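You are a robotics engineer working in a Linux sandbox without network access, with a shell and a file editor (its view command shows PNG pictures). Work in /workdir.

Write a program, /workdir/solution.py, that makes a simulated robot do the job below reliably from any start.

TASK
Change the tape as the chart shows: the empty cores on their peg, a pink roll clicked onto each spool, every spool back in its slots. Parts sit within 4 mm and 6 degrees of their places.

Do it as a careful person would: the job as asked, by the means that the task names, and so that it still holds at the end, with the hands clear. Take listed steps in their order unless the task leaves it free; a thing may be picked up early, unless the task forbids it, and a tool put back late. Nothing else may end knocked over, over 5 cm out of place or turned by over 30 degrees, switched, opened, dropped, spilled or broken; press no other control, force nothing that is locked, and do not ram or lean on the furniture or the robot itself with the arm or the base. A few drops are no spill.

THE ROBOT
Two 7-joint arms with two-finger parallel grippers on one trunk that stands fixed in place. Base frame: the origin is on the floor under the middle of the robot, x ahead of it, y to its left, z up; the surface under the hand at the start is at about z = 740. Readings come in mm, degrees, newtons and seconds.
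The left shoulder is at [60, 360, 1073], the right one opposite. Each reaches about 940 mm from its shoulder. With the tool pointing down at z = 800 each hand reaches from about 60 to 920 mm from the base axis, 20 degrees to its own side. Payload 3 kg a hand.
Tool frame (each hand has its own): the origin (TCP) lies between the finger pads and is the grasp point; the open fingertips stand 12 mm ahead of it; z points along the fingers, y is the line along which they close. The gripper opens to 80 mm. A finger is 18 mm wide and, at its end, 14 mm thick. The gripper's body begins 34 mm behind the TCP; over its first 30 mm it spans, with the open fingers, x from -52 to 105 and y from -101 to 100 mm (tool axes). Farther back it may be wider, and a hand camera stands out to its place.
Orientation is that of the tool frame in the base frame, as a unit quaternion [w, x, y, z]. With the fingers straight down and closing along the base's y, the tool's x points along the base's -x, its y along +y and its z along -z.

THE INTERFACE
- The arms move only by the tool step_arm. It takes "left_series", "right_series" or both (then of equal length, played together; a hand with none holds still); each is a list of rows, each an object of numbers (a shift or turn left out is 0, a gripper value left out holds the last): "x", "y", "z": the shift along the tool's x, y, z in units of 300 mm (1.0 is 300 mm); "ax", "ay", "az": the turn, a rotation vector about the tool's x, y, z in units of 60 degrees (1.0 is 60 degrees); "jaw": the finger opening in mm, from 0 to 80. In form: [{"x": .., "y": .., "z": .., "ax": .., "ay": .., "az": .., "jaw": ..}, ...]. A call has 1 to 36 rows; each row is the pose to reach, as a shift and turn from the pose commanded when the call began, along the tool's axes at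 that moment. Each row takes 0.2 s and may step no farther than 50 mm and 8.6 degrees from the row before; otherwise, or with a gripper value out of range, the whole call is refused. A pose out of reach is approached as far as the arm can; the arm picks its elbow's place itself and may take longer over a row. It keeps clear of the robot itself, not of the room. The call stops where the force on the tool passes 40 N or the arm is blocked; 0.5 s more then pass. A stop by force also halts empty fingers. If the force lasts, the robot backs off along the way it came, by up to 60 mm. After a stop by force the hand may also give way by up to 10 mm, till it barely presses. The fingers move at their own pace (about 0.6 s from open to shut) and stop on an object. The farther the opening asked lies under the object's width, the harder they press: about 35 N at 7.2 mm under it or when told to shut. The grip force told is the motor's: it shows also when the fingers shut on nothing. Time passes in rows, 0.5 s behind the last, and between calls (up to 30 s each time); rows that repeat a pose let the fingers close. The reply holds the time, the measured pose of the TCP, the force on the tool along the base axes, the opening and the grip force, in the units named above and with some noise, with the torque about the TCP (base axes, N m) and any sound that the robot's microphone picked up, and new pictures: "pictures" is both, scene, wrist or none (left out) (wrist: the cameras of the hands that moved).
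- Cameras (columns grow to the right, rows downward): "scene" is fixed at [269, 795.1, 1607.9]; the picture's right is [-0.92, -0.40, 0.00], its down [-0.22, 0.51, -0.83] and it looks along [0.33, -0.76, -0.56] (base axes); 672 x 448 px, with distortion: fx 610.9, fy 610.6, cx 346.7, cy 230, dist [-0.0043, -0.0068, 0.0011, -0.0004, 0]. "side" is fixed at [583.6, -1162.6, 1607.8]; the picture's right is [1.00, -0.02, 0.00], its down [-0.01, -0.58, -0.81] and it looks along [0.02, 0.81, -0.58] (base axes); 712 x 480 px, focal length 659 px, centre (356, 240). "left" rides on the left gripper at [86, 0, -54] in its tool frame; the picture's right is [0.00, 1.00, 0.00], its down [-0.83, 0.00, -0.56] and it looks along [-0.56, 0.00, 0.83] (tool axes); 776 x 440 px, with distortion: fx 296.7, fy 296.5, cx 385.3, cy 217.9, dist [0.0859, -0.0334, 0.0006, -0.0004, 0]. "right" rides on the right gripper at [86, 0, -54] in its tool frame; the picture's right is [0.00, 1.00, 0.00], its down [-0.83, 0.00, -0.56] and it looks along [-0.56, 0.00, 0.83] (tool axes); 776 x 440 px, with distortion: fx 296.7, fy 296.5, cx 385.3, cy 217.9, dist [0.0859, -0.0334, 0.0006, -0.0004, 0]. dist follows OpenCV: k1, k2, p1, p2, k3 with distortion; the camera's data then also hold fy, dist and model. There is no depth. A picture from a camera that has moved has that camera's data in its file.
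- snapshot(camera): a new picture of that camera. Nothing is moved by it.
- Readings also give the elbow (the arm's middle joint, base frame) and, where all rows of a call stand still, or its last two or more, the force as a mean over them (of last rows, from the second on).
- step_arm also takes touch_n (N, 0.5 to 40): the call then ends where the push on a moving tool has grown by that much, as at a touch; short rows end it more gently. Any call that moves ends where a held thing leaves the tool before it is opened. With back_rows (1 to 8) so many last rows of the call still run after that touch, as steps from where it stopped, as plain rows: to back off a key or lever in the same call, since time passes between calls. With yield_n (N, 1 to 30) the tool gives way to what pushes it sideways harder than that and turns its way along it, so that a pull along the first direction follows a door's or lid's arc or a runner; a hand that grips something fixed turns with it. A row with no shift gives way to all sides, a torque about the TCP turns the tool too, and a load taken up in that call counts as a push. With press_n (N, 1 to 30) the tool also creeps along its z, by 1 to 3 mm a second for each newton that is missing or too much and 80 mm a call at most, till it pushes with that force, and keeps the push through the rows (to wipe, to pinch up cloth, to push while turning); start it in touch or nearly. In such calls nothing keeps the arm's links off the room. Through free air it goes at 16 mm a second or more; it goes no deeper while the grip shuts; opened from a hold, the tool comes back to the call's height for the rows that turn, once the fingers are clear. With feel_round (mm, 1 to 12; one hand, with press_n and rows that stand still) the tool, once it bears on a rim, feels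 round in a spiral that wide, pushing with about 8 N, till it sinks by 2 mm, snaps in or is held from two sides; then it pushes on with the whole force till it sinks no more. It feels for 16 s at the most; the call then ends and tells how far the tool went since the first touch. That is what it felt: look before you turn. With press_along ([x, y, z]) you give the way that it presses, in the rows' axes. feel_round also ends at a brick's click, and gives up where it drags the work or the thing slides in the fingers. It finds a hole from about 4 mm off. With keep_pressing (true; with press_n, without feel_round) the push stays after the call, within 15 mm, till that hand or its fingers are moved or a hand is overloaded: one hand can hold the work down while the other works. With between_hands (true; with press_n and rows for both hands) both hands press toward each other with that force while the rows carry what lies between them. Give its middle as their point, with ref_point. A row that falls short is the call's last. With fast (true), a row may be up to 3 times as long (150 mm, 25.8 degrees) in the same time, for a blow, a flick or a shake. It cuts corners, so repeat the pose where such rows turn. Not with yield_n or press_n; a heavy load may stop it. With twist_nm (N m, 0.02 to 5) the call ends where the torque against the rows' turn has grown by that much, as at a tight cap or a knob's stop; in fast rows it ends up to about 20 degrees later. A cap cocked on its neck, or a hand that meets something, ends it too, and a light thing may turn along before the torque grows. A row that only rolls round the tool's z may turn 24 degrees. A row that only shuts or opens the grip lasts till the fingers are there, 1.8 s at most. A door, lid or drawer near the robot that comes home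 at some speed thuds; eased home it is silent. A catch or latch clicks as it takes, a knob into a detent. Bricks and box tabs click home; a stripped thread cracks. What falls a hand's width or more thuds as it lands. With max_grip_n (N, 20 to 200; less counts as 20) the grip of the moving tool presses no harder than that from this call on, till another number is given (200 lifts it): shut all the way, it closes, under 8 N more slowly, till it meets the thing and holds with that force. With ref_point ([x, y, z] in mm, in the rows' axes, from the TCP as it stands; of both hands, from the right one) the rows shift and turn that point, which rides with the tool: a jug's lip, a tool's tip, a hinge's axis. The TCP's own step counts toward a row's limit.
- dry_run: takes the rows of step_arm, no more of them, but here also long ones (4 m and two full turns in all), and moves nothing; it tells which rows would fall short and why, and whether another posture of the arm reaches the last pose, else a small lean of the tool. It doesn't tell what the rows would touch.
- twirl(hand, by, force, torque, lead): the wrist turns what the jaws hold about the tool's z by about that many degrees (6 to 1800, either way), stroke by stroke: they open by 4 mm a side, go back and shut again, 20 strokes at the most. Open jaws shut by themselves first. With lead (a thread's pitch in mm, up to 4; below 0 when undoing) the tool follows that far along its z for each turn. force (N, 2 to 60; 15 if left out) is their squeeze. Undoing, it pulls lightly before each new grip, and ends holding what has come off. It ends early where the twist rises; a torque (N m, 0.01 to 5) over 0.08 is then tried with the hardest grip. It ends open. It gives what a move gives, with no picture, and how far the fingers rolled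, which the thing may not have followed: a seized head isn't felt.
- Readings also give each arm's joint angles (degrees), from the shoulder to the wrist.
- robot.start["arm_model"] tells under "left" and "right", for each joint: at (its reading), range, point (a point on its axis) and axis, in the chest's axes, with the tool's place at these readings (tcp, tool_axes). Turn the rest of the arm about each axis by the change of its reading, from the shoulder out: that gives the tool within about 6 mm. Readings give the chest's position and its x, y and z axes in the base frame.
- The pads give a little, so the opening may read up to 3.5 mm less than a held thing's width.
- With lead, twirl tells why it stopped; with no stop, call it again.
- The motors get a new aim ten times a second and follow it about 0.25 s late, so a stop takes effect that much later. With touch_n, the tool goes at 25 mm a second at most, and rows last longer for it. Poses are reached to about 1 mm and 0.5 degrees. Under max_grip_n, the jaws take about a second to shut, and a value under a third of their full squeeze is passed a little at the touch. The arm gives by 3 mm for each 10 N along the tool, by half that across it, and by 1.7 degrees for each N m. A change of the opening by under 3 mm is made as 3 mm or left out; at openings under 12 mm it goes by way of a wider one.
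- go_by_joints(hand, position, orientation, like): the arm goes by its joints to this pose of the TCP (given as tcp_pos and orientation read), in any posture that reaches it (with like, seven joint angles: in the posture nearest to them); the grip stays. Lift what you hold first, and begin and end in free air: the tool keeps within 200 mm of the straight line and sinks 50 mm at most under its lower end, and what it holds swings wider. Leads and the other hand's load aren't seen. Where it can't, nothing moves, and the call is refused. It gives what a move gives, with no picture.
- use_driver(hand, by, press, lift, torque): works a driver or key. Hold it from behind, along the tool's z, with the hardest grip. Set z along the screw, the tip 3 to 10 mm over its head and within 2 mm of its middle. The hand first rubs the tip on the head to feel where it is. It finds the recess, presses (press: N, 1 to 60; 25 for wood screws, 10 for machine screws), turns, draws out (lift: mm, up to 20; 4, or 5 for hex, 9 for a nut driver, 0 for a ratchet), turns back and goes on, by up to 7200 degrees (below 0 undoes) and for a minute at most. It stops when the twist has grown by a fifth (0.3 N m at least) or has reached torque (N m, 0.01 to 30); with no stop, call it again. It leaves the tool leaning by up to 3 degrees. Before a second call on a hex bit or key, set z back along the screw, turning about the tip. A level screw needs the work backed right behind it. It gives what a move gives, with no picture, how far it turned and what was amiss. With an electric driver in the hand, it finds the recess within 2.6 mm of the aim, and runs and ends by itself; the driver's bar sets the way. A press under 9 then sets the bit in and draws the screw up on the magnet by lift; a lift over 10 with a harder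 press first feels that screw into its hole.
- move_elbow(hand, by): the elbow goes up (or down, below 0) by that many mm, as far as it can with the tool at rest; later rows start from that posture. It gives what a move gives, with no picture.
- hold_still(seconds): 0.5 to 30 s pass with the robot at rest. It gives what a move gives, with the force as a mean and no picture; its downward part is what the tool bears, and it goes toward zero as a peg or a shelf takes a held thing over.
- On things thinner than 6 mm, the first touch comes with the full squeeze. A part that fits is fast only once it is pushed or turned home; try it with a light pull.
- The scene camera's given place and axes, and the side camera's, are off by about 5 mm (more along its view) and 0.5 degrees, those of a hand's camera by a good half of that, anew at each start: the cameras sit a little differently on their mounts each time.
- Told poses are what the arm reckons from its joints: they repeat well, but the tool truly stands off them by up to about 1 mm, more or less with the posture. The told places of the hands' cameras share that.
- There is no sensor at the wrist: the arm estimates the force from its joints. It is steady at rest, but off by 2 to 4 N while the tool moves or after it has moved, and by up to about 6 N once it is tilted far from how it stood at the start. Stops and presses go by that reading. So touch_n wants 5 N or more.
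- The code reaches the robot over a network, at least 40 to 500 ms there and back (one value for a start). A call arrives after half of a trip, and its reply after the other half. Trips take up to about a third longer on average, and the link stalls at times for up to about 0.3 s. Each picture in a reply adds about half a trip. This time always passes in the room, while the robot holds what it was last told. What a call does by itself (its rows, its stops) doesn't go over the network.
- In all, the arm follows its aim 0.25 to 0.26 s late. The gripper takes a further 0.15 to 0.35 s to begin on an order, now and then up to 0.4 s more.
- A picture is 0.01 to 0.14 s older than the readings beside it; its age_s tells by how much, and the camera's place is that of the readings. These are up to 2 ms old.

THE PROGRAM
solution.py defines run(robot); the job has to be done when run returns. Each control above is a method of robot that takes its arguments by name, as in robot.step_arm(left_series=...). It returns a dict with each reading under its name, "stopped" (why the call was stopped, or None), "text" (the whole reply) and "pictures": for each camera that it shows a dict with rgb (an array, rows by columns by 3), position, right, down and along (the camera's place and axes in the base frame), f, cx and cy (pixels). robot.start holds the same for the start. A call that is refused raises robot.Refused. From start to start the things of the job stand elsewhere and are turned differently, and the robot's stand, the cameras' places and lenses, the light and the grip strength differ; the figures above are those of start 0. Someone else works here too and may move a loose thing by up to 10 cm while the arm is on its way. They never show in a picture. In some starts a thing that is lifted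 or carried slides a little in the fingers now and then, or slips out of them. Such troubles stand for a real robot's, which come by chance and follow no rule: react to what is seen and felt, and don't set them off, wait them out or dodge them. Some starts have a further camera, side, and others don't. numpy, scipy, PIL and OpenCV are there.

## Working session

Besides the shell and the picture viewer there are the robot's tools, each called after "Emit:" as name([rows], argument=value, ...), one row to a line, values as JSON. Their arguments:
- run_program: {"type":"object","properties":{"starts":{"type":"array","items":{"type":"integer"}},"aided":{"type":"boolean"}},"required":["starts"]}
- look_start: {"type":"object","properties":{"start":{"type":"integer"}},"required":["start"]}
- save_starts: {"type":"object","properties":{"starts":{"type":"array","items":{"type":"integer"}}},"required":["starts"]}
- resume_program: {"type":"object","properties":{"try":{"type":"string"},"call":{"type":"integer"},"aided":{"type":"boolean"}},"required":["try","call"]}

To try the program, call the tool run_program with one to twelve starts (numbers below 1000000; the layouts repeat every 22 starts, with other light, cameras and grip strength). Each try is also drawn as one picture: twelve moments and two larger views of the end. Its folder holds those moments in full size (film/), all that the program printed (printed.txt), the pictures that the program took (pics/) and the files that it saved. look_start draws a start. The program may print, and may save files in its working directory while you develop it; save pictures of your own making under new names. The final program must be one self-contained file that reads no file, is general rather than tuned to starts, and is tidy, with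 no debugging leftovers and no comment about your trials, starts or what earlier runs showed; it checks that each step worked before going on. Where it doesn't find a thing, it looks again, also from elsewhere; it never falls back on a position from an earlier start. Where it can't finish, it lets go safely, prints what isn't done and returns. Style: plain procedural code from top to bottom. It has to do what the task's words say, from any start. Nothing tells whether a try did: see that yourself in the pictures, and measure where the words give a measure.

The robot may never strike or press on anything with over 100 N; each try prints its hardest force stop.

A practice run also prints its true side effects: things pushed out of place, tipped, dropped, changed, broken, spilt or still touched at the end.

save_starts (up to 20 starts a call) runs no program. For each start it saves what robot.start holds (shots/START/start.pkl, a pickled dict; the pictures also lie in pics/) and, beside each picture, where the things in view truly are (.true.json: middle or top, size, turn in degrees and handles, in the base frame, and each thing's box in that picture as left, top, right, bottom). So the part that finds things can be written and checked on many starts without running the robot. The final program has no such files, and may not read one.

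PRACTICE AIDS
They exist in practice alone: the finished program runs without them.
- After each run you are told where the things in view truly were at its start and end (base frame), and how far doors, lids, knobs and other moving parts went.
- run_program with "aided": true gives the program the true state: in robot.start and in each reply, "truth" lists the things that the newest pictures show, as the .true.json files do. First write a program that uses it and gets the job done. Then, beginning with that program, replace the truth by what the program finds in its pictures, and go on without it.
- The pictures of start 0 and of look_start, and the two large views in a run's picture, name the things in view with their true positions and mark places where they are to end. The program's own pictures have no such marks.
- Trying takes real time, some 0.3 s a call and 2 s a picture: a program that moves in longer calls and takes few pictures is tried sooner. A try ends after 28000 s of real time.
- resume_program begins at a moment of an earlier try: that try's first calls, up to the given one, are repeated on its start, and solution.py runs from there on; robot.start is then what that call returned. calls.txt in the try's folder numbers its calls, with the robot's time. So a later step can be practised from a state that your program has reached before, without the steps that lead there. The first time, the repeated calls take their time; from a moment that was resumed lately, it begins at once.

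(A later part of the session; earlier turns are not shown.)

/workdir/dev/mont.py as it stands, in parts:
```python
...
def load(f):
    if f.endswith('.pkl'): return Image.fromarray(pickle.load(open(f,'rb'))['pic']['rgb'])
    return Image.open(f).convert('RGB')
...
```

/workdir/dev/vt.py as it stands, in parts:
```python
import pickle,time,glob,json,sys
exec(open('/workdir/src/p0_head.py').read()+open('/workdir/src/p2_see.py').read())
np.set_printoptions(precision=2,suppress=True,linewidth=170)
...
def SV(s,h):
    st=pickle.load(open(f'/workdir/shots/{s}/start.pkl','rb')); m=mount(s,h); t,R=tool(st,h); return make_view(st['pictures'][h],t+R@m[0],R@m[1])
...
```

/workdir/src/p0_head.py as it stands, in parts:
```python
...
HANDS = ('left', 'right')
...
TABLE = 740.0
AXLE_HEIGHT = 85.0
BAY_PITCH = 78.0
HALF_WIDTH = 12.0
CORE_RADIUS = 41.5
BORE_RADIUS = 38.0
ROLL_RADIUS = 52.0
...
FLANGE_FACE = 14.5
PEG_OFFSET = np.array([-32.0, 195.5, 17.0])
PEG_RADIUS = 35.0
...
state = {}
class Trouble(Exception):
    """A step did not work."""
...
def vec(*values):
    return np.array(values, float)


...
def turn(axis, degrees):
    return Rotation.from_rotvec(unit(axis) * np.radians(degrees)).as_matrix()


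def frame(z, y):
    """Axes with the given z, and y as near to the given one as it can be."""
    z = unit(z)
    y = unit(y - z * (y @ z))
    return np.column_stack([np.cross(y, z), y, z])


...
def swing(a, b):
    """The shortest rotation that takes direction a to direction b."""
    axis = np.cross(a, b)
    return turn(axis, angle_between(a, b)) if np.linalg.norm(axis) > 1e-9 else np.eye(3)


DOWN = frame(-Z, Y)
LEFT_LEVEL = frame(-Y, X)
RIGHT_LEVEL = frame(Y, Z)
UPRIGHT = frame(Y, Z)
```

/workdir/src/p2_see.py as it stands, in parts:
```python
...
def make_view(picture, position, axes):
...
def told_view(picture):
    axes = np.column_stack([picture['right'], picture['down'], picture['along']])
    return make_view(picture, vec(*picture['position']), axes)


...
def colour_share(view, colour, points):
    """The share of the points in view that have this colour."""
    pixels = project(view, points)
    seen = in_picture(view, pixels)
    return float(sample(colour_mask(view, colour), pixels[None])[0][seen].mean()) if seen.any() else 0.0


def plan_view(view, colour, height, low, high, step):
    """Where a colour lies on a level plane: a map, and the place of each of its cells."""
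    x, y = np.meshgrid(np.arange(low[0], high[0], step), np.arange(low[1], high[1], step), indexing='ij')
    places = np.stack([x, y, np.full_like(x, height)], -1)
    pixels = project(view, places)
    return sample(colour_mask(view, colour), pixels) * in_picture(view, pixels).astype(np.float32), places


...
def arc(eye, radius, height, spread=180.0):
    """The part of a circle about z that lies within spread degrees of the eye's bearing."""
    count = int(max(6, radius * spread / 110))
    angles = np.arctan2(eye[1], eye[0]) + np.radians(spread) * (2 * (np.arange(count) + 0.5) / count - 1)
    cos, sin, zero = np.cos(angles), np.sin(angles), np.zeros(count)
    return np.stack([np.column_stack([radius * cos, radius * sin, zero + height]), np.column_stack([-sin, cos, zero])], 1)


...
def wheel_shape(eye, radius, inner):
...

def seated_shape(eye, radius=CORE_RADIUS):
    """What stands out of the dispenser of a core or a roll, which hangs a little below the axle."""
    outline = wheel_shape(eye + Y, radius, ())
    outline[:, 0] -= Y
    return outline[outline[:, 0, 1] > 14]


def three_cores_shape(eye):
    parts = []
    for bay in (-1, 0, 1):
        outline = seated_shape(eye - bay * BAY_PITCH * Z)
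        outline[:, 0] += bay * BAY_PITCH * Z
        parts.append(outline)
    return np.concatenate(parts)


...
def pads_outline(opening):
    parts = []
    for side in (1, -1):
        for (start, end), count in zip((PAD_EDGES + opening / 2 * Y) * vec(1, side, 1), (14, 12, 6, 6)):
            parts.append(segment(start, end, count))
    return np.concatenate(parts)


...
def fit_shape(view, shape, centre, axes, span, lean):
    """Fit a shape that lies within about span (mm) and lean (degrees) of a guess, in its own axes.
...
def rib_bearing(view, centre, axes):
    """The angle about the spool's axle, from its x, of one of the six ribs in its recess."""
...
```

View /tmp/m.png

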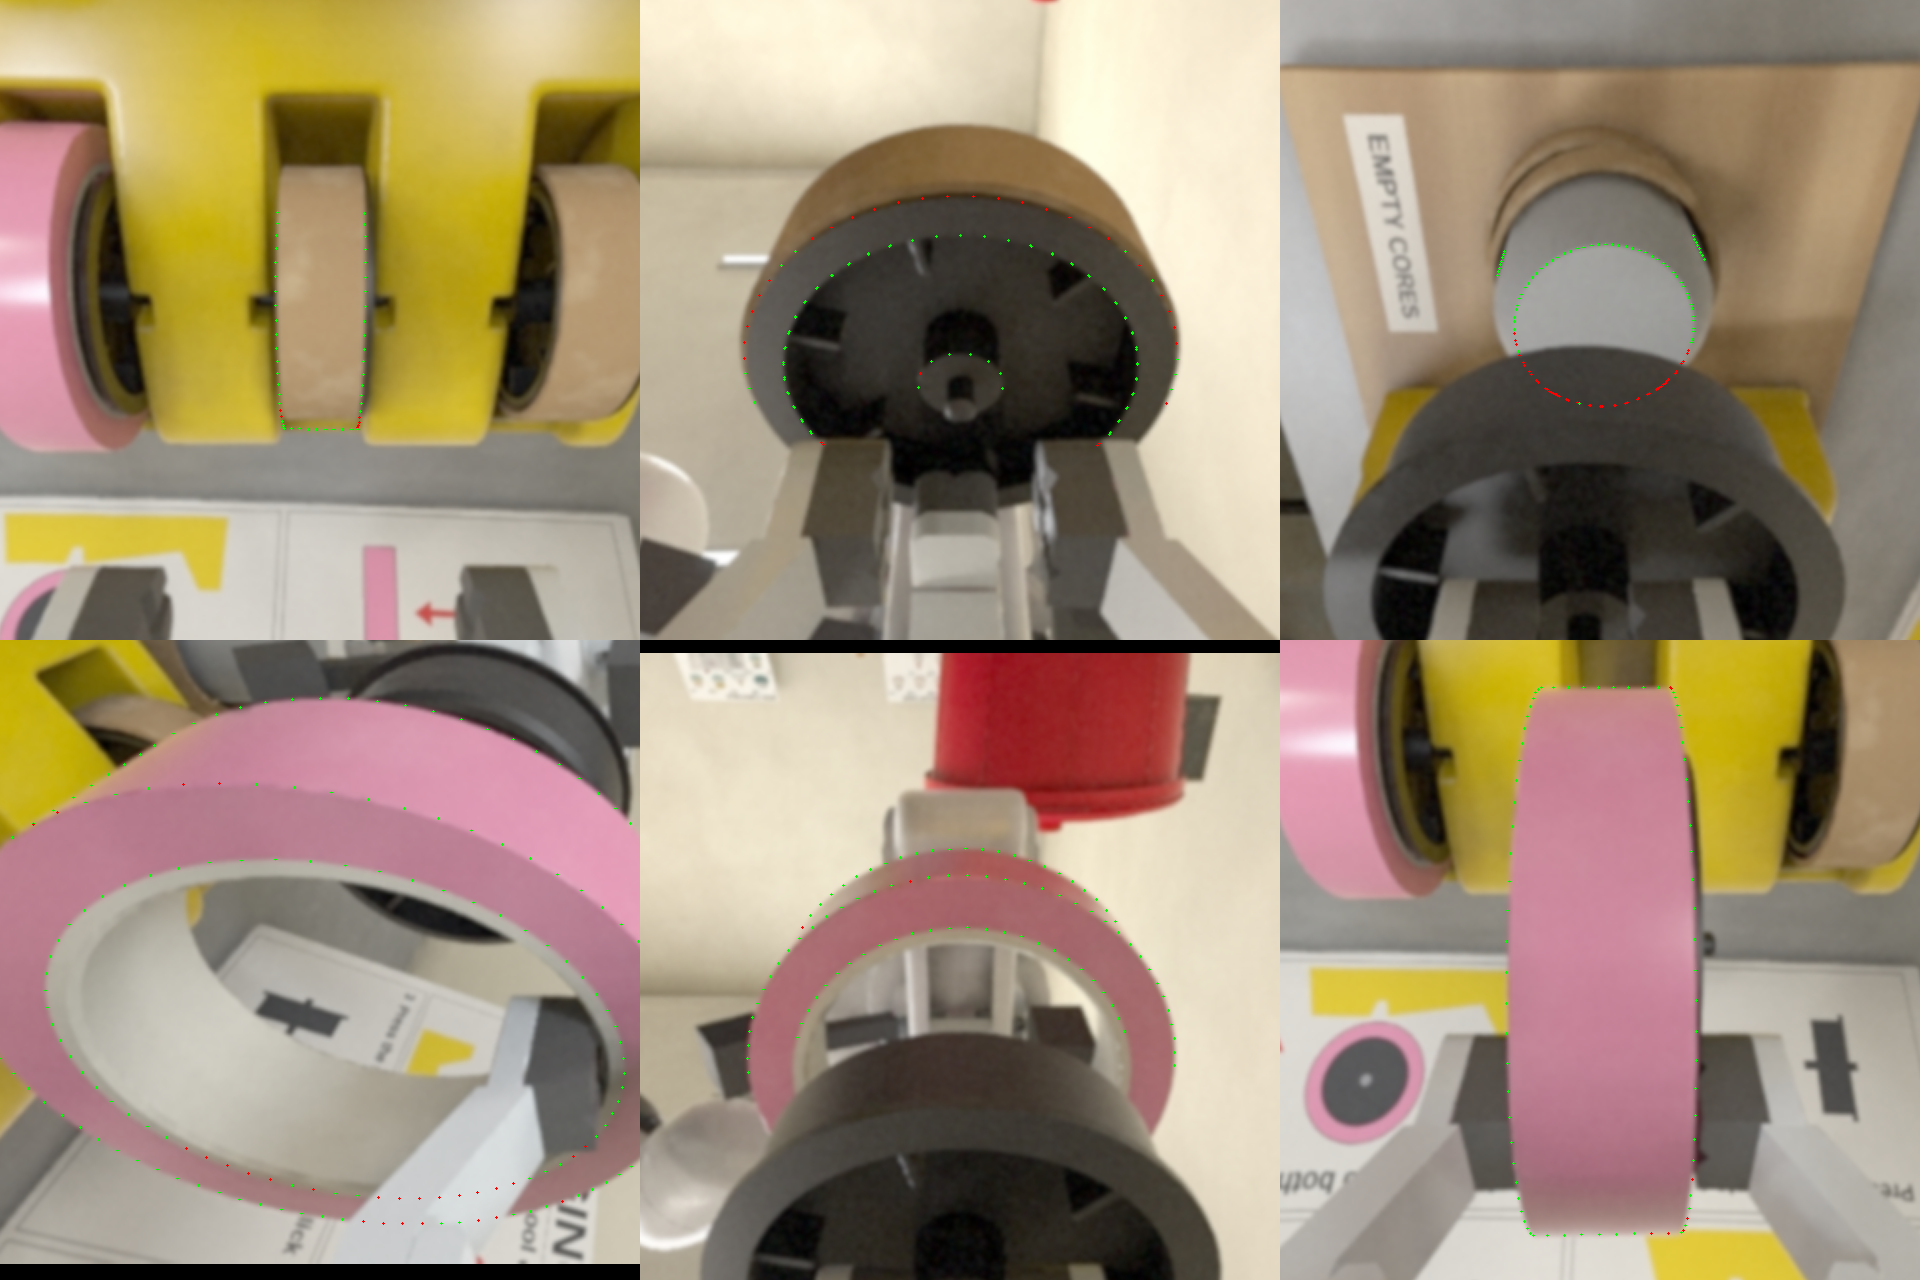

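```bash
cd /workdir/src; python3 - <<'EOF'
s=open('p2_see.py').read()
a=s.index('def seated_shape'); b=s.index('def three_cores_shape')
s=s[:a]+'''def seated_shape(eye, radius=CORE_RADIUS):
    """What the dispenser leaves in sight of a core or a roll, which hangs a little below the axle."""
    outline = wheel_shape(eye + Y, radius, ())
    outline[:, 0] -= Y
    points = outline[:, 0]
    way_up = np.maximum(WELL_TOP - points[:, 1], 0) / np.maximum(eye[1] - points[:, 1], 1e-6)
    return outline[(way_up == 0) | (np.abs(points[:, 2] + way_up * (eye[2] - points[:, 2])) < WELL_HALF_WIDTH)]


'''+s[b:]
s+='''
# ---------------------------------------------------------------- finding things

def wheel_top(centre, axes, radius):
    """Points on the upper, near part of the tread of a core or a roll that stands on edge."""
    angles, across = np.meshgrid(np.radians(np.linspace(30, 90, 9)), np.linspace(-7, 7, 3))
    local = np.column_stack([radius * np.cos(angles.ravel()), radius * np.sin(angles.ravel()), across.ravel()])
    return centre + local @ axes.T


def dispenser_in(view):
    """The middle spool's centre and the dispenser's turn, or None."""
    yellow, places = plan_view(view, 'yellow', TABLE + AXLE_HEIGHT, (300, -600), (1100, 600), 4)
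    brown, _ = plan_view(view, 'brown', TABLE + AXLE_HEIGHT + 25, (300, -600), (1100, 600), 4)
    body = cv2.blur(yellow, (55, 50))
    if body.max() < 0.4:
        return None
    near_body = np.linalg.norm(places - places[np.unravel_index(np.argmax(body), body.shape)], axis=2) < 110
    x, y = np.meshgrid(np.arange(-40, 41, 4), np.arange(-120, 121, 4), indexing='ij')
    guesses = []
    for yaw in range(-24, 25, 4):
        across = y * np.cos(np.radians(yaw)) - x * np.sin(np.radians(yaw))
        off_bay = np.abs((across + BAY_PITCH / 2) % BAY_PITCH - BAY_PITCH / 2)
        inside = (np.abs(x * np.cos(np.radians(yaw)) + y * np.sin(np.radians(yaw))) < 36) & (np.abs(across) < 95)
        score = (cv2.filter2D(brown, -1, (inside & (off_bay < 12)).astype(np.float32))
                 + cv2.filter2D(yellow - brown, -1, (inside & (off_bay > 24)).astype(np.float32))) * near_body
        guesses.append((score.max(), yaw, places[np.unravel_index(np.argmax(score), score.shape)]))
    best = None
    for _, yaw, place in sorted(guesses, key=lambda guess: -guess[0])[:3]:
        fit = fit_shape(view, three_cores_shape, place, turn(Z, yaw) @ UPRIGHT, vec(18, 10, 12), vec(0, 4, 0))
        if best is None or fit[2] > best[2]:
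            best = fit
    centre, axes, support = best
    shares = [colour_share(view, 'brown', wheel_top(centre + bay * BAY_PITCH * axes[:, 2], axes, CORE_RADIUS))
              for bay in (-1, 0, 1)]
    return (centre, axes @ UPRIGHT.T) if support > 0.55 and min(shares) > 0.5 else None


def ring_points(centre, axes, radius, height):
    return centre + arc(X, radius, height)[:, 0] @ axes.T


def rolls_in(view, table):
    """The centres of the rolls that lie flat on the table in this view."""
    pink, places = plan_view(view, 'pink', table + 2 * HALF_WIDTH, (300, -750), (1100, 450), 2)
    radii = np.hypot(*np.meshgrid(np.arange(-60, 61, 2), np.arange(-60, 61, 2)))
    tape, hole = (radii > 42) & (radii < 52), radii < 40
    score = cv2.filter2D(pink, -1, (tape / tape.sum() - hole / hole.sum()).astype(np.float32))
    rolls = []
    while score.max() > 0.5:
        place = places[np.unravel_index(np.argmax(score), score.shape)]
        score[np.linalg.norm(places - place, axis=2) < 70] = 0
        centre, axes, support = fit_shape(view, roll_shape, place - HALF_WIDTH * Z, np.eye(3), vec(8, 8, 2), vec(1, 1, 0))
        if support > 0.45 and colour_share(view, 'pink', ring_points(centre, axes, 47, HALF_WIDTH)) > 0.6:
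            rolls.append(centre)
    return rolls

'''
open('p2_see.py','w').write(s)
s=open('p0_head.py').read()
s=s.replace("HALF_WIDTH = 12.0\n","WELL_TOP = 12.0\nWELL_HALF_WIDTH = 16.0\nHALF_WIDTH = 12.0\n")
open('p0_head.py','w').write(s)
EOF
cd ../dev; cat > t2.py <<'EOF'
from vt import *
for s in range(24):
    T=json.load(open(f'/workdir/shots/{s}/pics/000_right.true.json'))
    if s==0: print(str(T)[:300])
    T=T if isinstance(T,list) else T['things']
    for h in HANDS:
        v=SV(s,h); t0=time.time(); d=dispenser_in(v)
        print(s,h[0],None if d is None else (d[0],round(np.degrees(np.arctan2(d[1][1,0],d[1][0,0])),1)),'%.1fs'%(time.time()-t0),end='  ')
    R=[vec(*t['centre']) for t in T if 'roll' in t['name']]
    F=rolls_in(v,740)
    print(len(F),len(R),[np.round(np.linalg.norm(np.array(R)-f,axis=1).min(),1).item() for f in F])
EOF
python3 t2.py
```

```text
{'time_s': 0.0, 'things': [{'name': 'tape spool', 'centre': [708.0, 78.0, 825.0], 'size': [80.0, 80.0, 43.0], 'yaw': 155.0, 'tilt': 90, 'foot_top_z': [785.0, 865.0], 'box': [681, 204, 746, 258]}, {'name': 'empty core', 'centre': [708.0, 78.0, 824.0], 'size': [83.0, 83.0, 24.0], 'yaw': 108.0, 'tilt':
0 l (array([709.1 ,   0.36, 825.72]), np.float64(0.1)) 0.8s  0 r None 0.9s  3 3 [1.6, 2.1, 4.4]
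1 l (array([709.78,   1.01, 825.71]), np.float64(0.3)) 0.7s  1 r None 0.8s  3 3 [1.4, 2.8, 2.1]
2 l (array([707.74,  -0.02, 823.71]), np.float64(-0.1)) 0.7s  2 r None 1.0s  3 3 [1.9, 2.0, 2.6]
3 l (array([708.24,  -0.52, 825.46]), np.float64(-0.4)) 1.0s  3 r None 1.2s  3 3 [4.0, 2.6, 4.3]
4 l (array([707.64,  77.82, 825.09]), np.float64(-0.2)) 1.1s  4 r None 0.9s  3 3 [2.2, 1.0, 1.0]
5 l (array([708.18,  -1.17, 824.97]), np.float64(-0.1)) 1.3s  5 r (array([710.85,   2.  , 816.86]), np.float64(1.2)) 1.1s  3 3 [3.2, 3.6, 7.7]
6 l (array([708.5 ,  -0.06, 824.62]), np.float64(0.2)) 0.9s  6 r None 1.0s  3 3 [0.9, 1.6, 1.5]
7 l (array([707.9 ,  -0.3 , 825.71]), np.float64(-0.0)) 0.9s  7 r None 1.2s  3 3 [2.0, 1.9, 4.4]
8 l (array([708.73,   0.07, 825.35]), np.float64(-0.0)) 1.0s  8 r None 1.1s  3 3 [1.2, 2.0, 0.9]
9 l None 1.2s  9 r None 1.2s  3 3 [2.4, 2.3, 4.2]
10 l (array([708.07,  77.68, 824.39]), np.float64(0.1)) 1.1s  10 r None 1.1s  3 3 [2.2, 3.3, 1.9]
11 l (array([707.03,  -1.02, 825.53]), np.float64(0.1)) 1.0s  11 r None 1.2s  3 3 [0.8, 1.9, 2.2]
12 l (array([709.19,   0.9 , 823.74]), np.float64(0.2)) 0.9s  12 r None 1.3s  3 3 [1.3, 2.9, 1.6]
13 l (array([708.42,  -0.31, 824.24]), np.float64(0.1)) 0.8s  13 r None 1.2s  3 3 [0.9, 1.2, 1.7]
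14 l (array([707.57,  -0.46, 825.31]), np.float64(0.1)) 0.8s  14 r None 1.1s  3 3 [1.9, 2.0, 2.5]
15 l (array([706.37,  -0.97, 824.97]), np.float64(-0.1)) 0.9s  15 r None 1.1s  3 3 [3.2, 2.2, 3.6]
16 l None 0.0s  16 r None 1.0s  3 3 [3.5, 3.3, 5.6]
17 l (array([708.4 ,   0.04, 824.43]), np.float64(0.1)) 1.0s  17 r (array([709.94,   3.81, 820.9 ]), np.float64(1.4)) 1.1s  3 3 [2.0, 2.5, 2.3]
18 l (array([708.1 ,  77.92, 825.59]), np.float64(-0.0)) 0.9s  18 r None 1.1s  3 3 [1.3, 1.6, 2.6]
19 l (array([705.31,  -2.14, 825.36]), np.float64(-0.5)) 0.8s  19 r None 1.2s  3 3 [1.1, 1.0, 2.2]
20 l (array([707.32,  -0.3 , 825.38]), np.float64(-0.0)) 1.0s  20 r (array([710.29,   0.94, 822.37]), np.float64(0.6)) 0.9s  3 3 [1.5, 1.4, 1.7]
21 l (array([708.12,  -1.56, 825.11]), np.float64(-0.2)) 0.7s  21 r None 1.0s  3 3 [2.7, 3.5, 3.9]
22 l (array([708.25,  -0.02, 826.5 ]), np.float64(-0.0)) 1.1s  22 r None 1.0s  3 3 [2.0, 2.1, 2.8]
23 l (array([707.41,  -0.36, 824.67]), np.float64(0.1)) 0.9s  23 r None 1.0s  3 3 [0.7, 2.0, 1.6]
```

```bash
cd /workdir/src; python3 - <<'EOF'
s=open('p2_see.py').read()
a=s.index('def dispenser_in'); b=s.index("    x, y = np.meshgrid(np.arange(-40, 41, 4)")
s=s[:a]+'''def yellow_body_in(view):
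    """The middle of the dispenser's body, or None."""
    yellow, places = plan_view(view, 'yellow', TABLE + AXLE_HEIGHT, (300, -600), (1100, 600), 4)
    body = cv2.blur(yellow, (55, 50))
    if body.max() < 0.35:
        return None
    middle = places[np.unravel_index(np.argmax(body), body.shape)]
    for _ in range(3):
        middle = places[(np.abs(places - middle).max(2) < 135) & (yellow > 0.5)].mean(0)
    return middle


def dispenser_in(view, body):
    """The middle spool's centre and the dispenser's turn, or None."""
    yellow, places = plan_view(view, 'yellow', TABLE + AXLE_HEIGHT, body - 240, body + 240, 4)
    brown, _ = plan_view(view, 'brown', TABLE + AXLE_HEIGHT + 25, body - 240, body + 240, 4)
    near_body = np.all(np.abs(places - body)[..., :2] < (100, 40), axis=2)
'''+s[b:]
open('p2_see.py','w').write(s)
EOF
cat > p1_move.py <<'EOF'

# ---------------------------------------------------------------- moving

def reading(hand, name):
    return state['reply'][hand + '_' + name]


def pose(hand):
    w, x, y, z = reading(hand, 'orientation')
    return vec(*reading(hand, 'tcp_pos')), Rotation.from_quat([x, y, z, w]).as_matrix()


def play(hand, rows, **options):
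    state['reply'] = state['robot'].step_arm(**{hand + '_series': rows}, **options)
    return state['reply']


def move(hand, position=None, axes=None, jaw=None, step=35.0, turn_step=7.5, **options):
    """Go straight to a pose. Gives True if a touch that was asked for ended the move."""
    start, start_axes = state['aim'][hand]
    position = start if position is None else position
    axes = start_axes if axes is None else axes
    shift = (position - start) @ start_axes
    spin = np.degrees(Rotation.from_matrix(start_axes.T @ axes).as_rotvec())
    count = int(np.clip(np.ceil(max(np.linalg.norm(shift) / step, np.linalg.norm(spin) / turn_step)), 1, 36))
    whole = np.concatenate([shift / 300, spin / 60])
    rows = [dict(zip(('x', 'y', 'z', 'ax', 'ay', 'az'), (whole * (k + 1) / count).tolist())) for k in range(count)]
    if jaw is not None:
        rows[0]['jaw'] = float(jaw)
    reply = play(hand, rows, **options)
    reached, reached_axes = pose(hand)
    short = 'out of reach' in reply['text']
    if reply['stopped'] or short:
        state['aim'][hand] = reached, reached_axes
    elif np.linalg.norm(reading(hand, 'wrist_force')) < 6:
        lag = Rotation.from_matrix(axes.T @ reached_axes).as_rotvec()
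        state['aim'][hand] = position + 0.3 * (reached - position), axes @ Rotation.from_rotvec(0.3 * lag).as_matrix()
    else:
        state['aim'][hand] = position, axes
    if reply['stopped'] and 'touch_n' not in options:
        raise Trouble('the %s hand was stopped: %s' % (hand, reply['stopped']))
    if short and np.linalg.norm(reached - position) > 8:
        raise Trouble('the %s hand cannot reach its place' % hand)
    return bool(reply['stopped'])


def shift_by(hand, offset, **options):
    return move(hand, state['aim'][hand][0] + offset, **options)


def grip(hand, opening):
    """Set the fingers and give the opening that they came to."""
    play(hand, [{'jaw': float(opening)}])
    return reading(hand, 'gripper_width')


def look(hand):
    picture = play(hand, [{}], pictures='wrist')['pictures'][hand]
    position, axes = pose(hand)
    seat, seat_axes = state['mount'][hand]
    return make_view(picture, position + axes @ seat, axes @ seat_axes)


def in_hand(hand, centre, axes):
    """The centre and the axle of a thing in the tool's frame."""
    position, tool = pose(hand)
    return (centre - position) @ tool, axes[:, 2] @ tool


def carry(hand, held, centre, tool, axle=None, **options):
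    """Bring a held thing's centre to a place, with the tool as near these axes as the thing's axle allows."""
    if axle is not None:
        tool = swing(tool @ held[1], axle) @ tool
    return move(hand, centre - tool @ held[0], tool, **options)


def site(x, y, z):
    """A place given from the middle spool's seat, along the dispenser's axes."""
    return state['origin'] + state['bench'] @ vec(x, y, z)

EOF
cat > p3_job.py <<'EOF'

# ---------------------------------------------------------------- getting ready

MEETING = (-58, -20, 175)
LEFT_REST = (-58, 250, 175)
CORE_GRIP_HEIGHT = 38.0
ROLL_GRIP_HEIGHT = 40.0
WALL_RADIUS = 45.0
HUB_OPENING = 22.0
# The core's way onto the peg: the tilt, and the spool's centre beside and above the peg's top.
TIPPING = ((25, 31, 31), (30, 27, 31.5), (40, 19, 32.5), (50, 12, 31.5), (60, 4, 30.5), (70, 0, 27), (80, 0, 25.5), (90, 0, 24.5))


def calibrate(hand):
    """Learn how the hand's camera sits on its mount from where it sees the finger pads."""
    for _ in range(3):
        view = look(hand)
        outline = pads_outline(reading(hand, 'gripper_width'))
        centre, axes, support = fit_shape(view, lambda eye: outline, *pose(hand), vec(10, 9, 10), vec(0.15, 0.15, 0.15))
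        if support > 0.7:
            state['mount'][hand] = (view['position'] - centre) @ axes, axes.T @ view['axes']
            return
        shift_by(hand, vec(-30, 0, 15))
    raise Trouble('the %s camera does not see its finger pads' % hand)


def get_ready(robot):
    state.update(robot=robot, reply=robot.start, aim={}, mount={}, origin=vec(700, 0, TABLE + AXLE_HEIGHT), bench=np.eye(3))
    for hand in HANDS:
        position, axes = state['aim'][hand] = pose(hand)
        camera = told_view(robot.start['pictures'][hand])
        state['mount'][hand] = (camera['position'] - position) @ axes, axes.T @ camera['axes']
    for hand in HANDS:
        calibrate(hand)
    move('left', site(-100, 280, 205), turn(Z, -45) @ DOWN)
    move('left', site(*LEFT_REST), LEFT_LEVEL, jaw=HUB_OPENING)


def find_dispenser():
    for x, y, z in ((-60, -40, 175), (-110, -40, 230), (-110, -250, 230), (0, -100, 175)):
        move('right', vec(700 + x, y, TABLE + AXLE_HEIGHT + z), DOWN, jaw=80)
        body = yellow_body_in(look('right'))
        if body is None:
            continue
        move('right', body + vec(0, 0, z - 20))
        view = look('right')
        body = yellow_body_in(view)
        found = None if body is None else dispenser_in(view, body)
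        if found is not None:
            state['origin'], state['bench'] = found
            return
    raise Trouble('the dispenser with its three cores was not found')


# ---------------------------------------------------------------- step 1: lift core and spool out

def lift_out(bay):
    """Take a spool with its core from its bay. Gives the place of its axle in the slots."""
    bench = state['bench']
    seat = site(0, bay * BAY_PITCH, 0)
    move('right', seat + 120 * Z, bench @ DOWN, jaw=50)
    view = look('right')
    seat, _, support = fit_shape(view, seated_shape, seat, bench @ UPRIGHT, vec(3, 2, 5), vec(0, 0, 0))
    if support < 0.6 or colour_share(view, 'brown', wheel_top(seat, bench @ UPRIGHT, CORE_RADIUS)) < 0.6:
        raise Trouble('no core is seen in the bay')
    place = seat + bench @ vec(0, 1.3, CORE_GRIP_HEIGHT)
    move('right', place + 30 * Z)
    if move('right', place, step=10, touch_n=10):
        raise Trouble('the fingers met something beside the core')
    if not 23 < grip('right', 0) < 29:
        raise Trouble('the fingers did not close on the spool')
    shift_by('right', 70 * Z, step=12)
    return seat


def pass_to_left():
    """The left hand takes the spool by its hub, with its fingers between the ribs. Gives how it holds it."""
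    bench = state['bench']
    centre, axes = site(*MEETING), bench @ UPRIGHT
    move('right', centre + bench @ vec(0, 1.3, CORE_GRIP_HEIGHT), bench @ DOWN)
    tool = bench @ LEFT_LEVEL
    for _ in range(4):
        for distance, span in ((85, 14), (48, 5)):
            move('left', centre + distance * axes[:, 2], tool, jaw=HUB_OPENING)
            view = look('left')
            centre, axes, support = fit_shape(view, flange_shape, centre, axes, vec(span, span, 6), vec(3, 3, 0))
            if support < 0.45:
                raise Trouble('the spool is not seen in the right hand')
            gap = (rib_bearing(view, centre, axes) + 60) % 60 - 30
            tool = frame(-axes[:, 2], -axes @ turn(Z, gap) @ X)
        move('left', centre + 34 * axes[:, 2], tool)
        move('left', centre + (FLANGE_FACE + 0.5) * axes[:, 2], step=5)
        held = spool_in_left()
        if held[0][2] < FLANGE_FACE + 3.5:
            break
        shift_by('left', 30 * axes[:, 2], step=10)
    else:
        raise Trouble('the left fingers do not get to the hub')
    if not 13 < grip('left', 0) < 17:
        raise Trouble('the left fingers did not close on the hub')
    grip('right', 50)
    shift_by('right', 65 * Z, step=20)
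    move('right', site(-110, -290, 175), bench @ DOWN)


def spool_in_left(view=None):
    view = view or look('left')
    position, tool = pose('left')
    centre, axes, support = fit_shape(view, flange_shape, position + 17 * tool[:, 2], tool @ turn(X, 180),
                                      vec(5, 2, 8), vec(6, 2, 0))
    if support < 0.4:
        raise Trouble('the spool is not seen in the left hand')
    return in_hand('left', centre, axes)


# ---------------------------------------------------------------- step 2: the core goes on the peg

def tilt_over(peg, held, tilt, beside, above, along=0.0, **options):
    tool = state['bench'] @ turn(X, tilt) @ LEFT_LEVEL
    carry('left', held, peg + state['bench'] @ vec(along, beside, above), tool, -tool[:, 2], **options)


def drum_is_bare(view, held):
    position, tool = pose('left')
    centre, axes = position + tool @ held[0], frame(tool @ held[1], tool[:, 1])
    eye = (view['position'] - centre) @ axes
    drum = np.concatenate([arc(eye, 37, height, 30)[:, 0] for height in (-6, -3, 0)])
    return colour_share(view, 'brown', centre + drum @ axes.T) < 0.4


def cores_on_peg(view, peg):
    eye = view['position'] - peg
    base = 14 - AXLE_HEIGHT - PEG_OFFSET[2]
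    return sum(colour_share(view, 'brown', peg + arc(eye, PEG_RADIUS, base + 24 * level + 9, 40)[:, 0]) > 0.5
               for level in range(3))


def core_to_peg(count):
    peg = site(*PEG_OFFSET)
    held = spool_in_left()
    tilt_over(peg, held, 0, 45, 110)
    for beside, above in ((45, 62), (60, 55), (45, 50)):
        tilt_over(peg, held, 20, beside, above)
        view = look('left')
        top, _, support = fit_shape(view, peg_shape, peg, state['bench'], vec(8, 8, 3), vec(0, 0, 0))
        if support > 0.5:
            break
    else:
        raise Trouble('the peg was not found')
    held = spool_in_left(view)
    for tilt, beside, above in TIPPING:
        tilt_over(top, held, tilt, beside, above, step=8, turn_step=4)
    for radius, above in ((1.5, 24), (2.5, 28), (3.0, 33)):
        if drum_is_bare(look('left'), held):
            break
        for angle in np.radians((0, 90, 180, 270, 360)):
            tilt_over(top, held, 90, radius * np.sin(angle), above, along=radius * np.cos(angle))
        tilt_over(top, held, 90, 0, above)
    tilt_over(top, held, 90, 0, 60, step=10)
    tilt_over(top, held, 55, 30, 70)
    view = look('left')
    if not drum_is_bare(view, held) or cores_on_peg(view, top) < count:
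        raise Trouble('the core is not on the peg')
    tilt_over(top, held, 25, 0, 130)
    carry('left', held, site(*MEETING), state['bench'] @ LEFT_LEVEL, state['bench'] @ Y)


# ---------------------------------------------------------------- step 3: a roll is clicked onto the spool

def table_height():
    return state['origin'][2] - AXLE_HEIGHT


def wall_grips(rolls):
    """The ways to take these rolls by the wall with the hand clear of the rest, the best first."""
    ways = []
    for roll in rolls:
        for yaw in range(20, 131, 10):
            tool = state['bench'] @ turn(Z, yaw) @ DOWN
            outer_finger = roll + 68 * tool[:, 1]
            room = min([np.linalg.norm(outer_finger - other) - 64 for other in rolls if other is not roll] + [12])
            corners = [roll + tool @ vec(x, WALL_RADIUS + y, 0) for x in (-40, 40) for y in (-100, 100)]
            beside = min(-112 - ((corner - state['origin']) @ state['bench'])[1] for corner in corners)
            ways.append((abs(yaw - 90) + 20 * (12 - room) + 10 * max(0, 15 - beside), roll, tool))
    return [way[1:] for way in sorted(ways, key=lambda way: way[0])]


def find_rolls():
    for place in ((-140, -290, 175), (-20, -290, 150), (-200, -180, 175), (-140, -400, 175)):
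        move('right', site(*place), state['bench'] @ DOWN, jaw=36)
        rolls = rolls_in(look('right'), table_height())
        if rolls:
            return rolls
    raise Trouble('no pink roll is found on the table')


def pick_roll():
    for _ in range(5):
        roll, tool = wall_grips(find_rolls())[0]
        for height in (120, 45):
            move('right', roll + WALL_RADIUS * tool[:, 1] + height * Z, tool)
            seen = [r for r in rolls_in(look('right'), table_height()) if np.linalg.norm(r - roll) < 15]
            if not seen:
                break
            roll = seen[0] * vec(1, 1, 0) + (table_height() + HALF_WIDTH) * Z
        else:
            place = roll + WALL_RADIUS * tool[:, 1]
            move('right', place + 30 * Z)
            if not move('right', place + 14 * Z, step=5, touch_n=8) and 12 < grip('right', 0) < 17:
                shift_by('right', 120 * Z, step=20)
                return
            grip('right', 36)
        move('right', state['aim']['right'][0] * vec(1, 1, 0) + (table_height() + 140) * Z)
    raise Trouble('no roll could be picked up')


def roll_in_right():
    view = look('right')
    position, tool = pose('right')
    centre, axes, support = fit_shape(view, roll_shape, position + tool @ vec(0, -WALL_RADIUS, 14), tool,
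                                      vec(12, 5, 8), vec(6, 8, 0))
    if support < 0.45:
        raise Trouble('the roll is not seen in the right hand')
    return in_hand('right', centre, axes)


def slide_roll_on():
    bench = state['bench']
    tool, axle = bench @ RIGHT_LEVEL, bench @ Y
    spool = site(*MEETING)
    move('right', spool + bench @ vec(0, -190, 45), bench @ turn(X, 45) @ turn(Z, 45) @ DOWN)
    move('right', spool + bench @ vec(0, -90, 45), tool)
    for _ in range(4):
        carry('left', spool_in_left(), spool, bench @ LEFT_LEVEL, axle)
        held = roll_in_right()
        bias = np.zeros(3)
        for distance in (55, 33):
            carry('right', held, spool - distance * axle + bias, tool, axle, step=15)
            view = look('left')
            hub = pose('left')[0] + pose('left')[1] @ spool_in_left(view)[0]
            told = pose('right')[0] + pose('right')[1] @ held[0]
            centre, _, support = fit_shape(view, roll_behind_spool_shape, told - bias, bench @ UPRIGHT, vec(6, 6, 6), vec(0.5, 0.5, 0))
            if support > 0.5:
                bias = told - centre + hub - spool
        carry('right', held, spool - 28 * axle + bias, tool, axle)
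        carry('right', held, spool - 8 * axle + bias, tool, axle, step=3)
        view = look('left')
        hub = pose('left')[0] + pose('left')[1] @ spool_in_left(view)[0]
        centre, _, support = fit_shape(view, roll_behind_spool_shape, hub - 13 * axle, bench @ UPRIGHT, vec(4, 4, 10), vec(2, 2, 0))
        if (hub - centre) @ axle < 15:
            break
        shift_by('right', -35 * axle, step=10)
    else:
        raise Trouble('the roll does not go onto the spool')
    grip('right', 24)
    shift_by('right', -32 * axle, step=10)


def press_home():
    bench = state['bench']
    axle, spool = bench @ Y, site(*MEETING)
    move('right', spool - 65 * axle, bench @ RIGHT_LEVEL, jaw=79)
    centre, _, support = fit_shape(look('right'), roll_shape, spool - 9 * axle, bench @ UPRIGHT, vec(6, 6, 8), vec(3, 3, 0))
    if support < 0.5:
        raise Trouble('the roll is not seen on the spool')
    line = centre + ((spool - centre) @ axle) * axle
    move('right', line - 38 * axle, step=10)
    move('right', line - 8 * axle, step=3)
    clicked = 'snap' in state['reply']['text']
    for depth in np.arange(-5, 25, 3):
        if clicked or -np.dot(reading('right', 'wrist_force'), axle) > 35:
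            break
        move('right', line + depth * axle, step=2)
        clicked = 'snap' in state['reply']['text']
    move('right', line - 70 * axle, step=8)
    if not clicked:
        raise Trouble('the roll did not click')


# ---------------------------------------------------------------- step 4: the axle goes down into both slots

def pass_to_right():
    bench = state['bench']
    centre = site(*MEETING)
    move('right', centre + bench @ vec(0, -90, 110), bench @ turn(X, 45) @ DOWN, jaw=50)
    move('right', centre + 110 * Z, bench @ DOWN)
    centre, axes, support = fit_shape(look('right'), roll_shape, centre, bench @ UPRIGHT, vec(6, 6, 8), vec(3, 2, 0))
    if support < 0.5:
        raise Trouble('the roll is not seen in the left hand')
    move('right', centre + bench @ vec(0, 1.3, ROLL_GRIP_HEIGHT), step=12)
    if not 23 < grip('right', 0) < 29:
        raise Trouble('the right fingers did not close on the roll')
    grip('left', HUB_OPENING)
    shift_by('left', 35 * bench @ Y, step=10)
    move('left', site(*LEFT_REST), bench @ LEFT_LEVEL)


def loaded_spool_in_right():
    view = look('right')
    position, tool = pose('right')
    centre, axes, support = fit_shape(view, roll_shape, position + tool @ vec(0, -1.3, ROLL_GRIP_HEIGHT),
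                                      frame(tool[:, 1], -tool[:, 2]), vec(12, 10, 3), vec(2, 2, 0))
    if support < 0.5:
        raise Trouble('the roll is not seen in the right hand')
    return in_hand('right', centre + 0.7 * (axes[:, 2] + Z), axes)


def put_back(seat):
    bench = state['bench']
    tool = bench @ DOWN
    move('right', seat + (ROLL_GRIP_HEIGHT + 85) * Z, tool)
    for along, across in ((0, 0), (1.5, 0), (-1.5, 0), (0, 2), (0, -2), (3, 0), (-3, 0)):
        held = loaded_spool_in_right()
        aim = seat + bench @ vec(along, across, 0)
        carry('right', held, aim + 65 * Z, tool)
        carry('right', held, aim + 24 * Z, tool, step=8, touch_n=8) or carry('right', held, aim - 6 * Z, tool, step=3, touch_n=6)
        if (pose('right')[0] + tool @ held[0] - seat)[2] < 3:
            break
        carry('right', held, aim + 65 * Z, tool, step=10)
    else:
        raise Trouble('the axle does not go into its slots')
    grip('right', 48)
    shift_by('right', 85 * Z, step=15)
    centre, _, support = fit_shape(look('right'), lambda eye: seated_shape(eye, ROLL_RADIUS), seat, bench @ UPRIGHT,
                                   vec(10, 10, 5), vec(3, 3, 0))
    if support < 0.5 or np.abs((centre - seat) @ bench).max() > 4:
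        raise Trouble('the spool does not lie in its slots')


def run(robot):
    try:
        get_ready(robot)
        find_dispenser()
        for count, bay in enumerate((-1, 0, 1), 1):
            seat = lift_out(bay)
            pass_to_left()
            core_to_peg(count)
            pick_roll()
            slide_roll_on()
            press_home()
            pass_to_right()
            put_back(seat)
        move('right', site(-140, -290, 230))
    except Trouble as trouble:
        print('Not done:', trouble)
        raise
EOF
cat > dbg.py <<'EOF'


# ======== development wrapper
import pickle, sys, time, traceback
np.set_printoptions(precision=1, suppress=True, linewidth=200)
_D = {'n': 0, 'calls': 0, 'seen': {}}
def _who():
    f = sys._getframe(2); names = []
    while f and f.f_code.co_name not in ('run', '_run'):
        if not f.f_code.co_name.startswith(('_', '<')): names.append(f.f_code.co_name)
        f = f.f_back
    return '/'.join(names[::-1][-3:])
_play = play
def play(hand, rows, **o):
    r = _play(hand, rows, **o); _D['calls'] += 1
    ex = [l[:170] for l in r['text'].split('\n') if l and not l.startswith(('t:', 'left_', 'right_', 'chest', 'left joints', 'right joints'))]
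    if 'pictures' in o:
        _D['n'] += 1
        pickle.dump(dict(pic=r['pictures'][hand], S={k: v for k, v in r.items() if k != 'pictures'}, mount=state['mount'][hand], who=_who()), open('v%03d_%s.pkl' % (_D['n'], hand[0]), 'wb'))
        T = [t for t in r.get('truth', []) if any(k in t['name'] for k in ('spool', 'core', 'roll', 'dispenser'))]
        L = ['%s %s t%d' % (t['name'].split()[-1], [int(v) for v in t['centre']], t['tilt']) for t in T]
        _D['T'] = T
        print('#%d %.0f look v%03d_%s' % (_D['calls'], r['t'], _D['n'], hand[0]), _who(), ' | '.join(l for l in L if l not in _D['seen']), ex or ''); _D['seen'].update(dict.fromkeys(L))
    else:
        print('#%d %.0f' % (_D['calls'], r['t']), hand[0], _who(), pose(hand)[0], 'F', reading(hand, 'wrist_force'), 'w', reading(hand, 'gripper_width'), 'q', [round(v) for v in reading(hand, 'joint angles')], ex or '')
    return r
_fit = fit_shape
def fit_shape(view, shape, c, a, span, lean):
    r = _fit(view, shape, c, a, span, lean)
    T = [(np.linalg.norm(vec(*t['centre']) - r[0]), t) for t in _D.get('T', []) if ('roll' in t['name']) == ('roll' in shape.__name__ or 'lambda' in shape.__name__) and 'core' not in t['name']]
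    e = r[0] - vec(*min(T, key=lambda t: t[0])[1]['centre']) if T else vec(99, 99, 99)
    print('      fit', shape.__name__, r[0], 'moved', r[0] - c, 'lean', np.degrees(r[1][:, 2] @ a)[:2], 'sup %.2f' % r[2], ('err %s' % e) if np.abs(e).max() < 30 else '')
    return r
def _trace(name):
    f = globals()[name]
    def _g(*a, **k):
        r = f(*a, **k); print('     ', name, '->', r); return r
    globals()[name] = _g
for _n in TRACE if 'TRACE' in globals() else ('rib_bearing', 'drum_is_bare', 'cores_on_peg', 'yellow_body_in'): _trace(_n)
_run = run
def run(robot):
    try:
        _run(robot)
    except Trouble:
        traceback.print_exc(file=sys.stdout)
        for h in HANDS: look(h)
        for c in ('scene', 'side'):
            try:
                r = robot.snapshot(camera=c); print(c, [(t['name'], t['centre'], t['tilt']) for t in r.get('truth', []) if any(k in t['name'] for k in ('spool', 'core', 'roll'))])
            except Exception as e: print(e)
    print('END')
EOF
cat > mk.sh <<'EOF'
#!/bin/bash
cd /workdir/src
if [ "$1" = final ]; then cat p0_head.py p1_move.py p2_see.py p3_job.py > ../solution.py; else cat p0_head.py p1_move.py p2_see.py p3_job.py "$@" dbg.py > ../solution.py; fi
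python3 -c "import ast;ast.parse(open('/workdir/solution.py').read())"
EOF
chmod +x mk.sh; ./mk.sh
```

```text
(no output)
```

Emit:
run_program(starts=[1], aided=true)

```text
start 1: the program ran to its end; ended at 371 s after 261 calls; force stops 0; side effects: none; picture: runs/012_start1/film.png
truly, at the start (base frame, mm): tape spool middle [708.0, 78.0, 825.0], turned 155.0 degrees; empty core middle [708.0, 78.0, 824.0], turned 108.0 degrees; tape spool middle [708.0, 0.0, 825.0], turned 155.0 degrees; empty core middle [708.0, 0.0, 824.0], turned 108.0 degrees; tape spool middle [708.0, -78.0, 825.0], turned 156.0 degrees; empty core middle [708.0, -78.0, 824.0], turned 108.0 degrees; pink tape roll middle [584.0, -236.0, 752.0], turned -86.0 degrees; pink tape roll middle [791.0, -207.0, 752.0], turned -81.0 degrees; pink tape roll middle [759.0, -351.0, 752.0], turned 64.0 degrees; wide tape dispenser middle [676.0, 61.0, 797.0], turned -90.0 degrees; coupler ring middle [656.0, 360.0, 748.0], turned -90.0 degrees; gold icing tip middle [756.0, 375.0, 767.0], turned -90.0 degrees; coupler ring middle [656.0, 420.0, 748.0], turned -90.0 degrees; bucket lid middle [753.0, -706.0, 1038.0], turned 0.0 degrees; silver icing tip middle [756.0, 425.0, 767.0], turned -90.0 degrees
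truly, at the end (base frame, mm): tape spool middle [707.0, 78.0, 825.0], turned 0.0 degrees; empty core middle [674.0, 193.0, 814.0], turned 93.0 degrees; tape spool middle [708.0, -2.0, 825.0], turned -1.0 degrees; empty core middle [679.0, 196.0, 790.0], turned 83.0 degrees; tape spool middle [709.0, -77.0, 825.0], turned -180.0 degrees; empty core middle [673.0, 196.0, 766.0], turned 84.0 degrees; pink tape roll middle [708.0, -2.0, 825.0], turned 179.0 degrees; pink tape roll middle [707.0, 78.0, 825.0], turned 180.0 degrees; pink tape roll middle [709.0, -77.0, 825.0], turned 0.0 degrees; gold icing tip middle [756.0, 375.0, 767.0], turned -90.0 degrees; silver icing tip middle [756.0, 425.0, 767.0], turned -90.0 degrees; wide tape dispenser middle [676.0, 62.0, 797.0], turned -90.0 degrees; nozzle stand middle [756.0, 425.0, 751.0], turned -90.0 degrees; black icing tip middle [756.0, 475.0, 767.0], turned -90.0 degrees; tape chart middle [1011.0, 107.0, 873.0], turned -92.0 degrees
] w 79.2 q [-21, 39, 41, 108, 84, 63, -50] ['heard: snap']
#244 343 r press_home/move [ 649.4  -89.5 1000.4] F [2.1, 1.7, -0.6] w 79.2 q [-28, 36, 40, 111, 80, 68, -50] 
#245 345 r pass_to_right/move [ 649.1 -110.4 1111. ] F [-0.5, 0.7, 0.8] w 50.0 q [-18, 12, 34, 108, 45, 58, -8] 
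#246 347 r pass_to_right/move [ 649.9  -20.7 1109.9] F [0.2, -0.8, -0.2] w 50.0 q [9, 25, 27, 81, -12, 76, 37] 
#247 347 look v062_r pass_to_right/look spool [649, -20, 999] t90 | roll [649, -20, 999] t90 
      fit roll_shape [648.8 -20.2 999.7] moved [-0.6 -0.3 -0.4] lean [-0.4 -0.3] sup 0.93 err [-0.2 -0.2  0.7]
#248 349 r pass_to_right/move [ 648.4  -19.  1040. ] F [1.7, 2.8, 2.3] w 50.0 q [9, 27, 26, 88, -12, 67, 38] 
#249 351 r pass_to_right/grip [ 648.   -18.4 1040. ] F [0.3, 1.1, 1.6] w 25.8 q [9, 27, 26, 89, -12, 67, 37] 
#250 353 l pass_to_right/grip [649.8  -4.7 999.1] F [-1.5, 0.6, -2.8] w 21.8 q [22, 32, -7, 106, 105, 82, -139] 
#251 354 l pass_to_right/shift_by/move [650.5  30.2 999.2] F [-0.4, 1.6, -2.3] w 21.8 q [20, 31, -8, 108, 103, 85, -139] 
#252 356 l pass_to_right/move [649.3 250.3 999.4] F [-1.0, -1.1, -0.4] w 21.8 q [5, 31, -18, 109, 88, 104, -141] 
#253 358 r put_back/move [707.8  78.2 953.2] F [-1.1, 0.3, -0.7] w 25.8 q [23, 55, 22, 54, -18, 74, 41] 
#254 358 look v063_r put_back/loaded_spool_in_right/look spool [709, 77, 913] t89 | roll [709, 77, 913] t89 
      fit roll_shape [709.4  76.5 912.8] moved [ 1.7 -0.3 -0.2] lean [-0.5 -0.8] sup 0.90 err [ 0.4 -0.5 -0.2]
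#255 359 r put_back/carry/move [705.9  79.5 933.6] F [0.0, 0.6, -0.3] w 25.8 q [23, 56, 21, 56, -18, 71, 41] 
#256 362 r put_back/carry/move [706.   79.2 892.4] F [0.8, 0.9, 1.9] w 25.8 q [23, 58, 20, 57, -19, 67, 41] 
#257 364 r put_back/carry/move [705.9  79.7 865.4] F [1.2, 1.8, 0.7] w 25.8 q [23, 60, 20, 58, -19, 65, 42] ["stopped in row 10 (right hand): the force on the tool changed by as much as was asked; the commanded pose now lies on the row's line, as far along as the tool got"]
#258 365 r put_back/grip [705.5  79.3 865.7] F [1.2, 2.4, 1.4] w 47.9 q [23, 60, 20, 58, -19, 65, 42] 
#259 367 r put_back/shift_by/move [706.1  79.3 950.2] F [1.2, 0.8, -0.4] w 47.9 q [23, 55, 20, 55, -17, 73, 41] 
#260 368 look v064_r put_back/look spool [707, 78, 825] t90 | roll [707, 78, 825] t90 
      fit <lambda> [707.   77.4 826.7] moved [-0.8 -0.5 -2.3] lean [-0.3  0. ] sup 1.00 err [-0.  -0.6  1.7]
#261 371 r move [ 565.8 -289.6 1056.4] F [-0.2, 1.0, 1.2] w 47.9 q [-8, -6, 16, 127, 2, 58, 6] 
END
```

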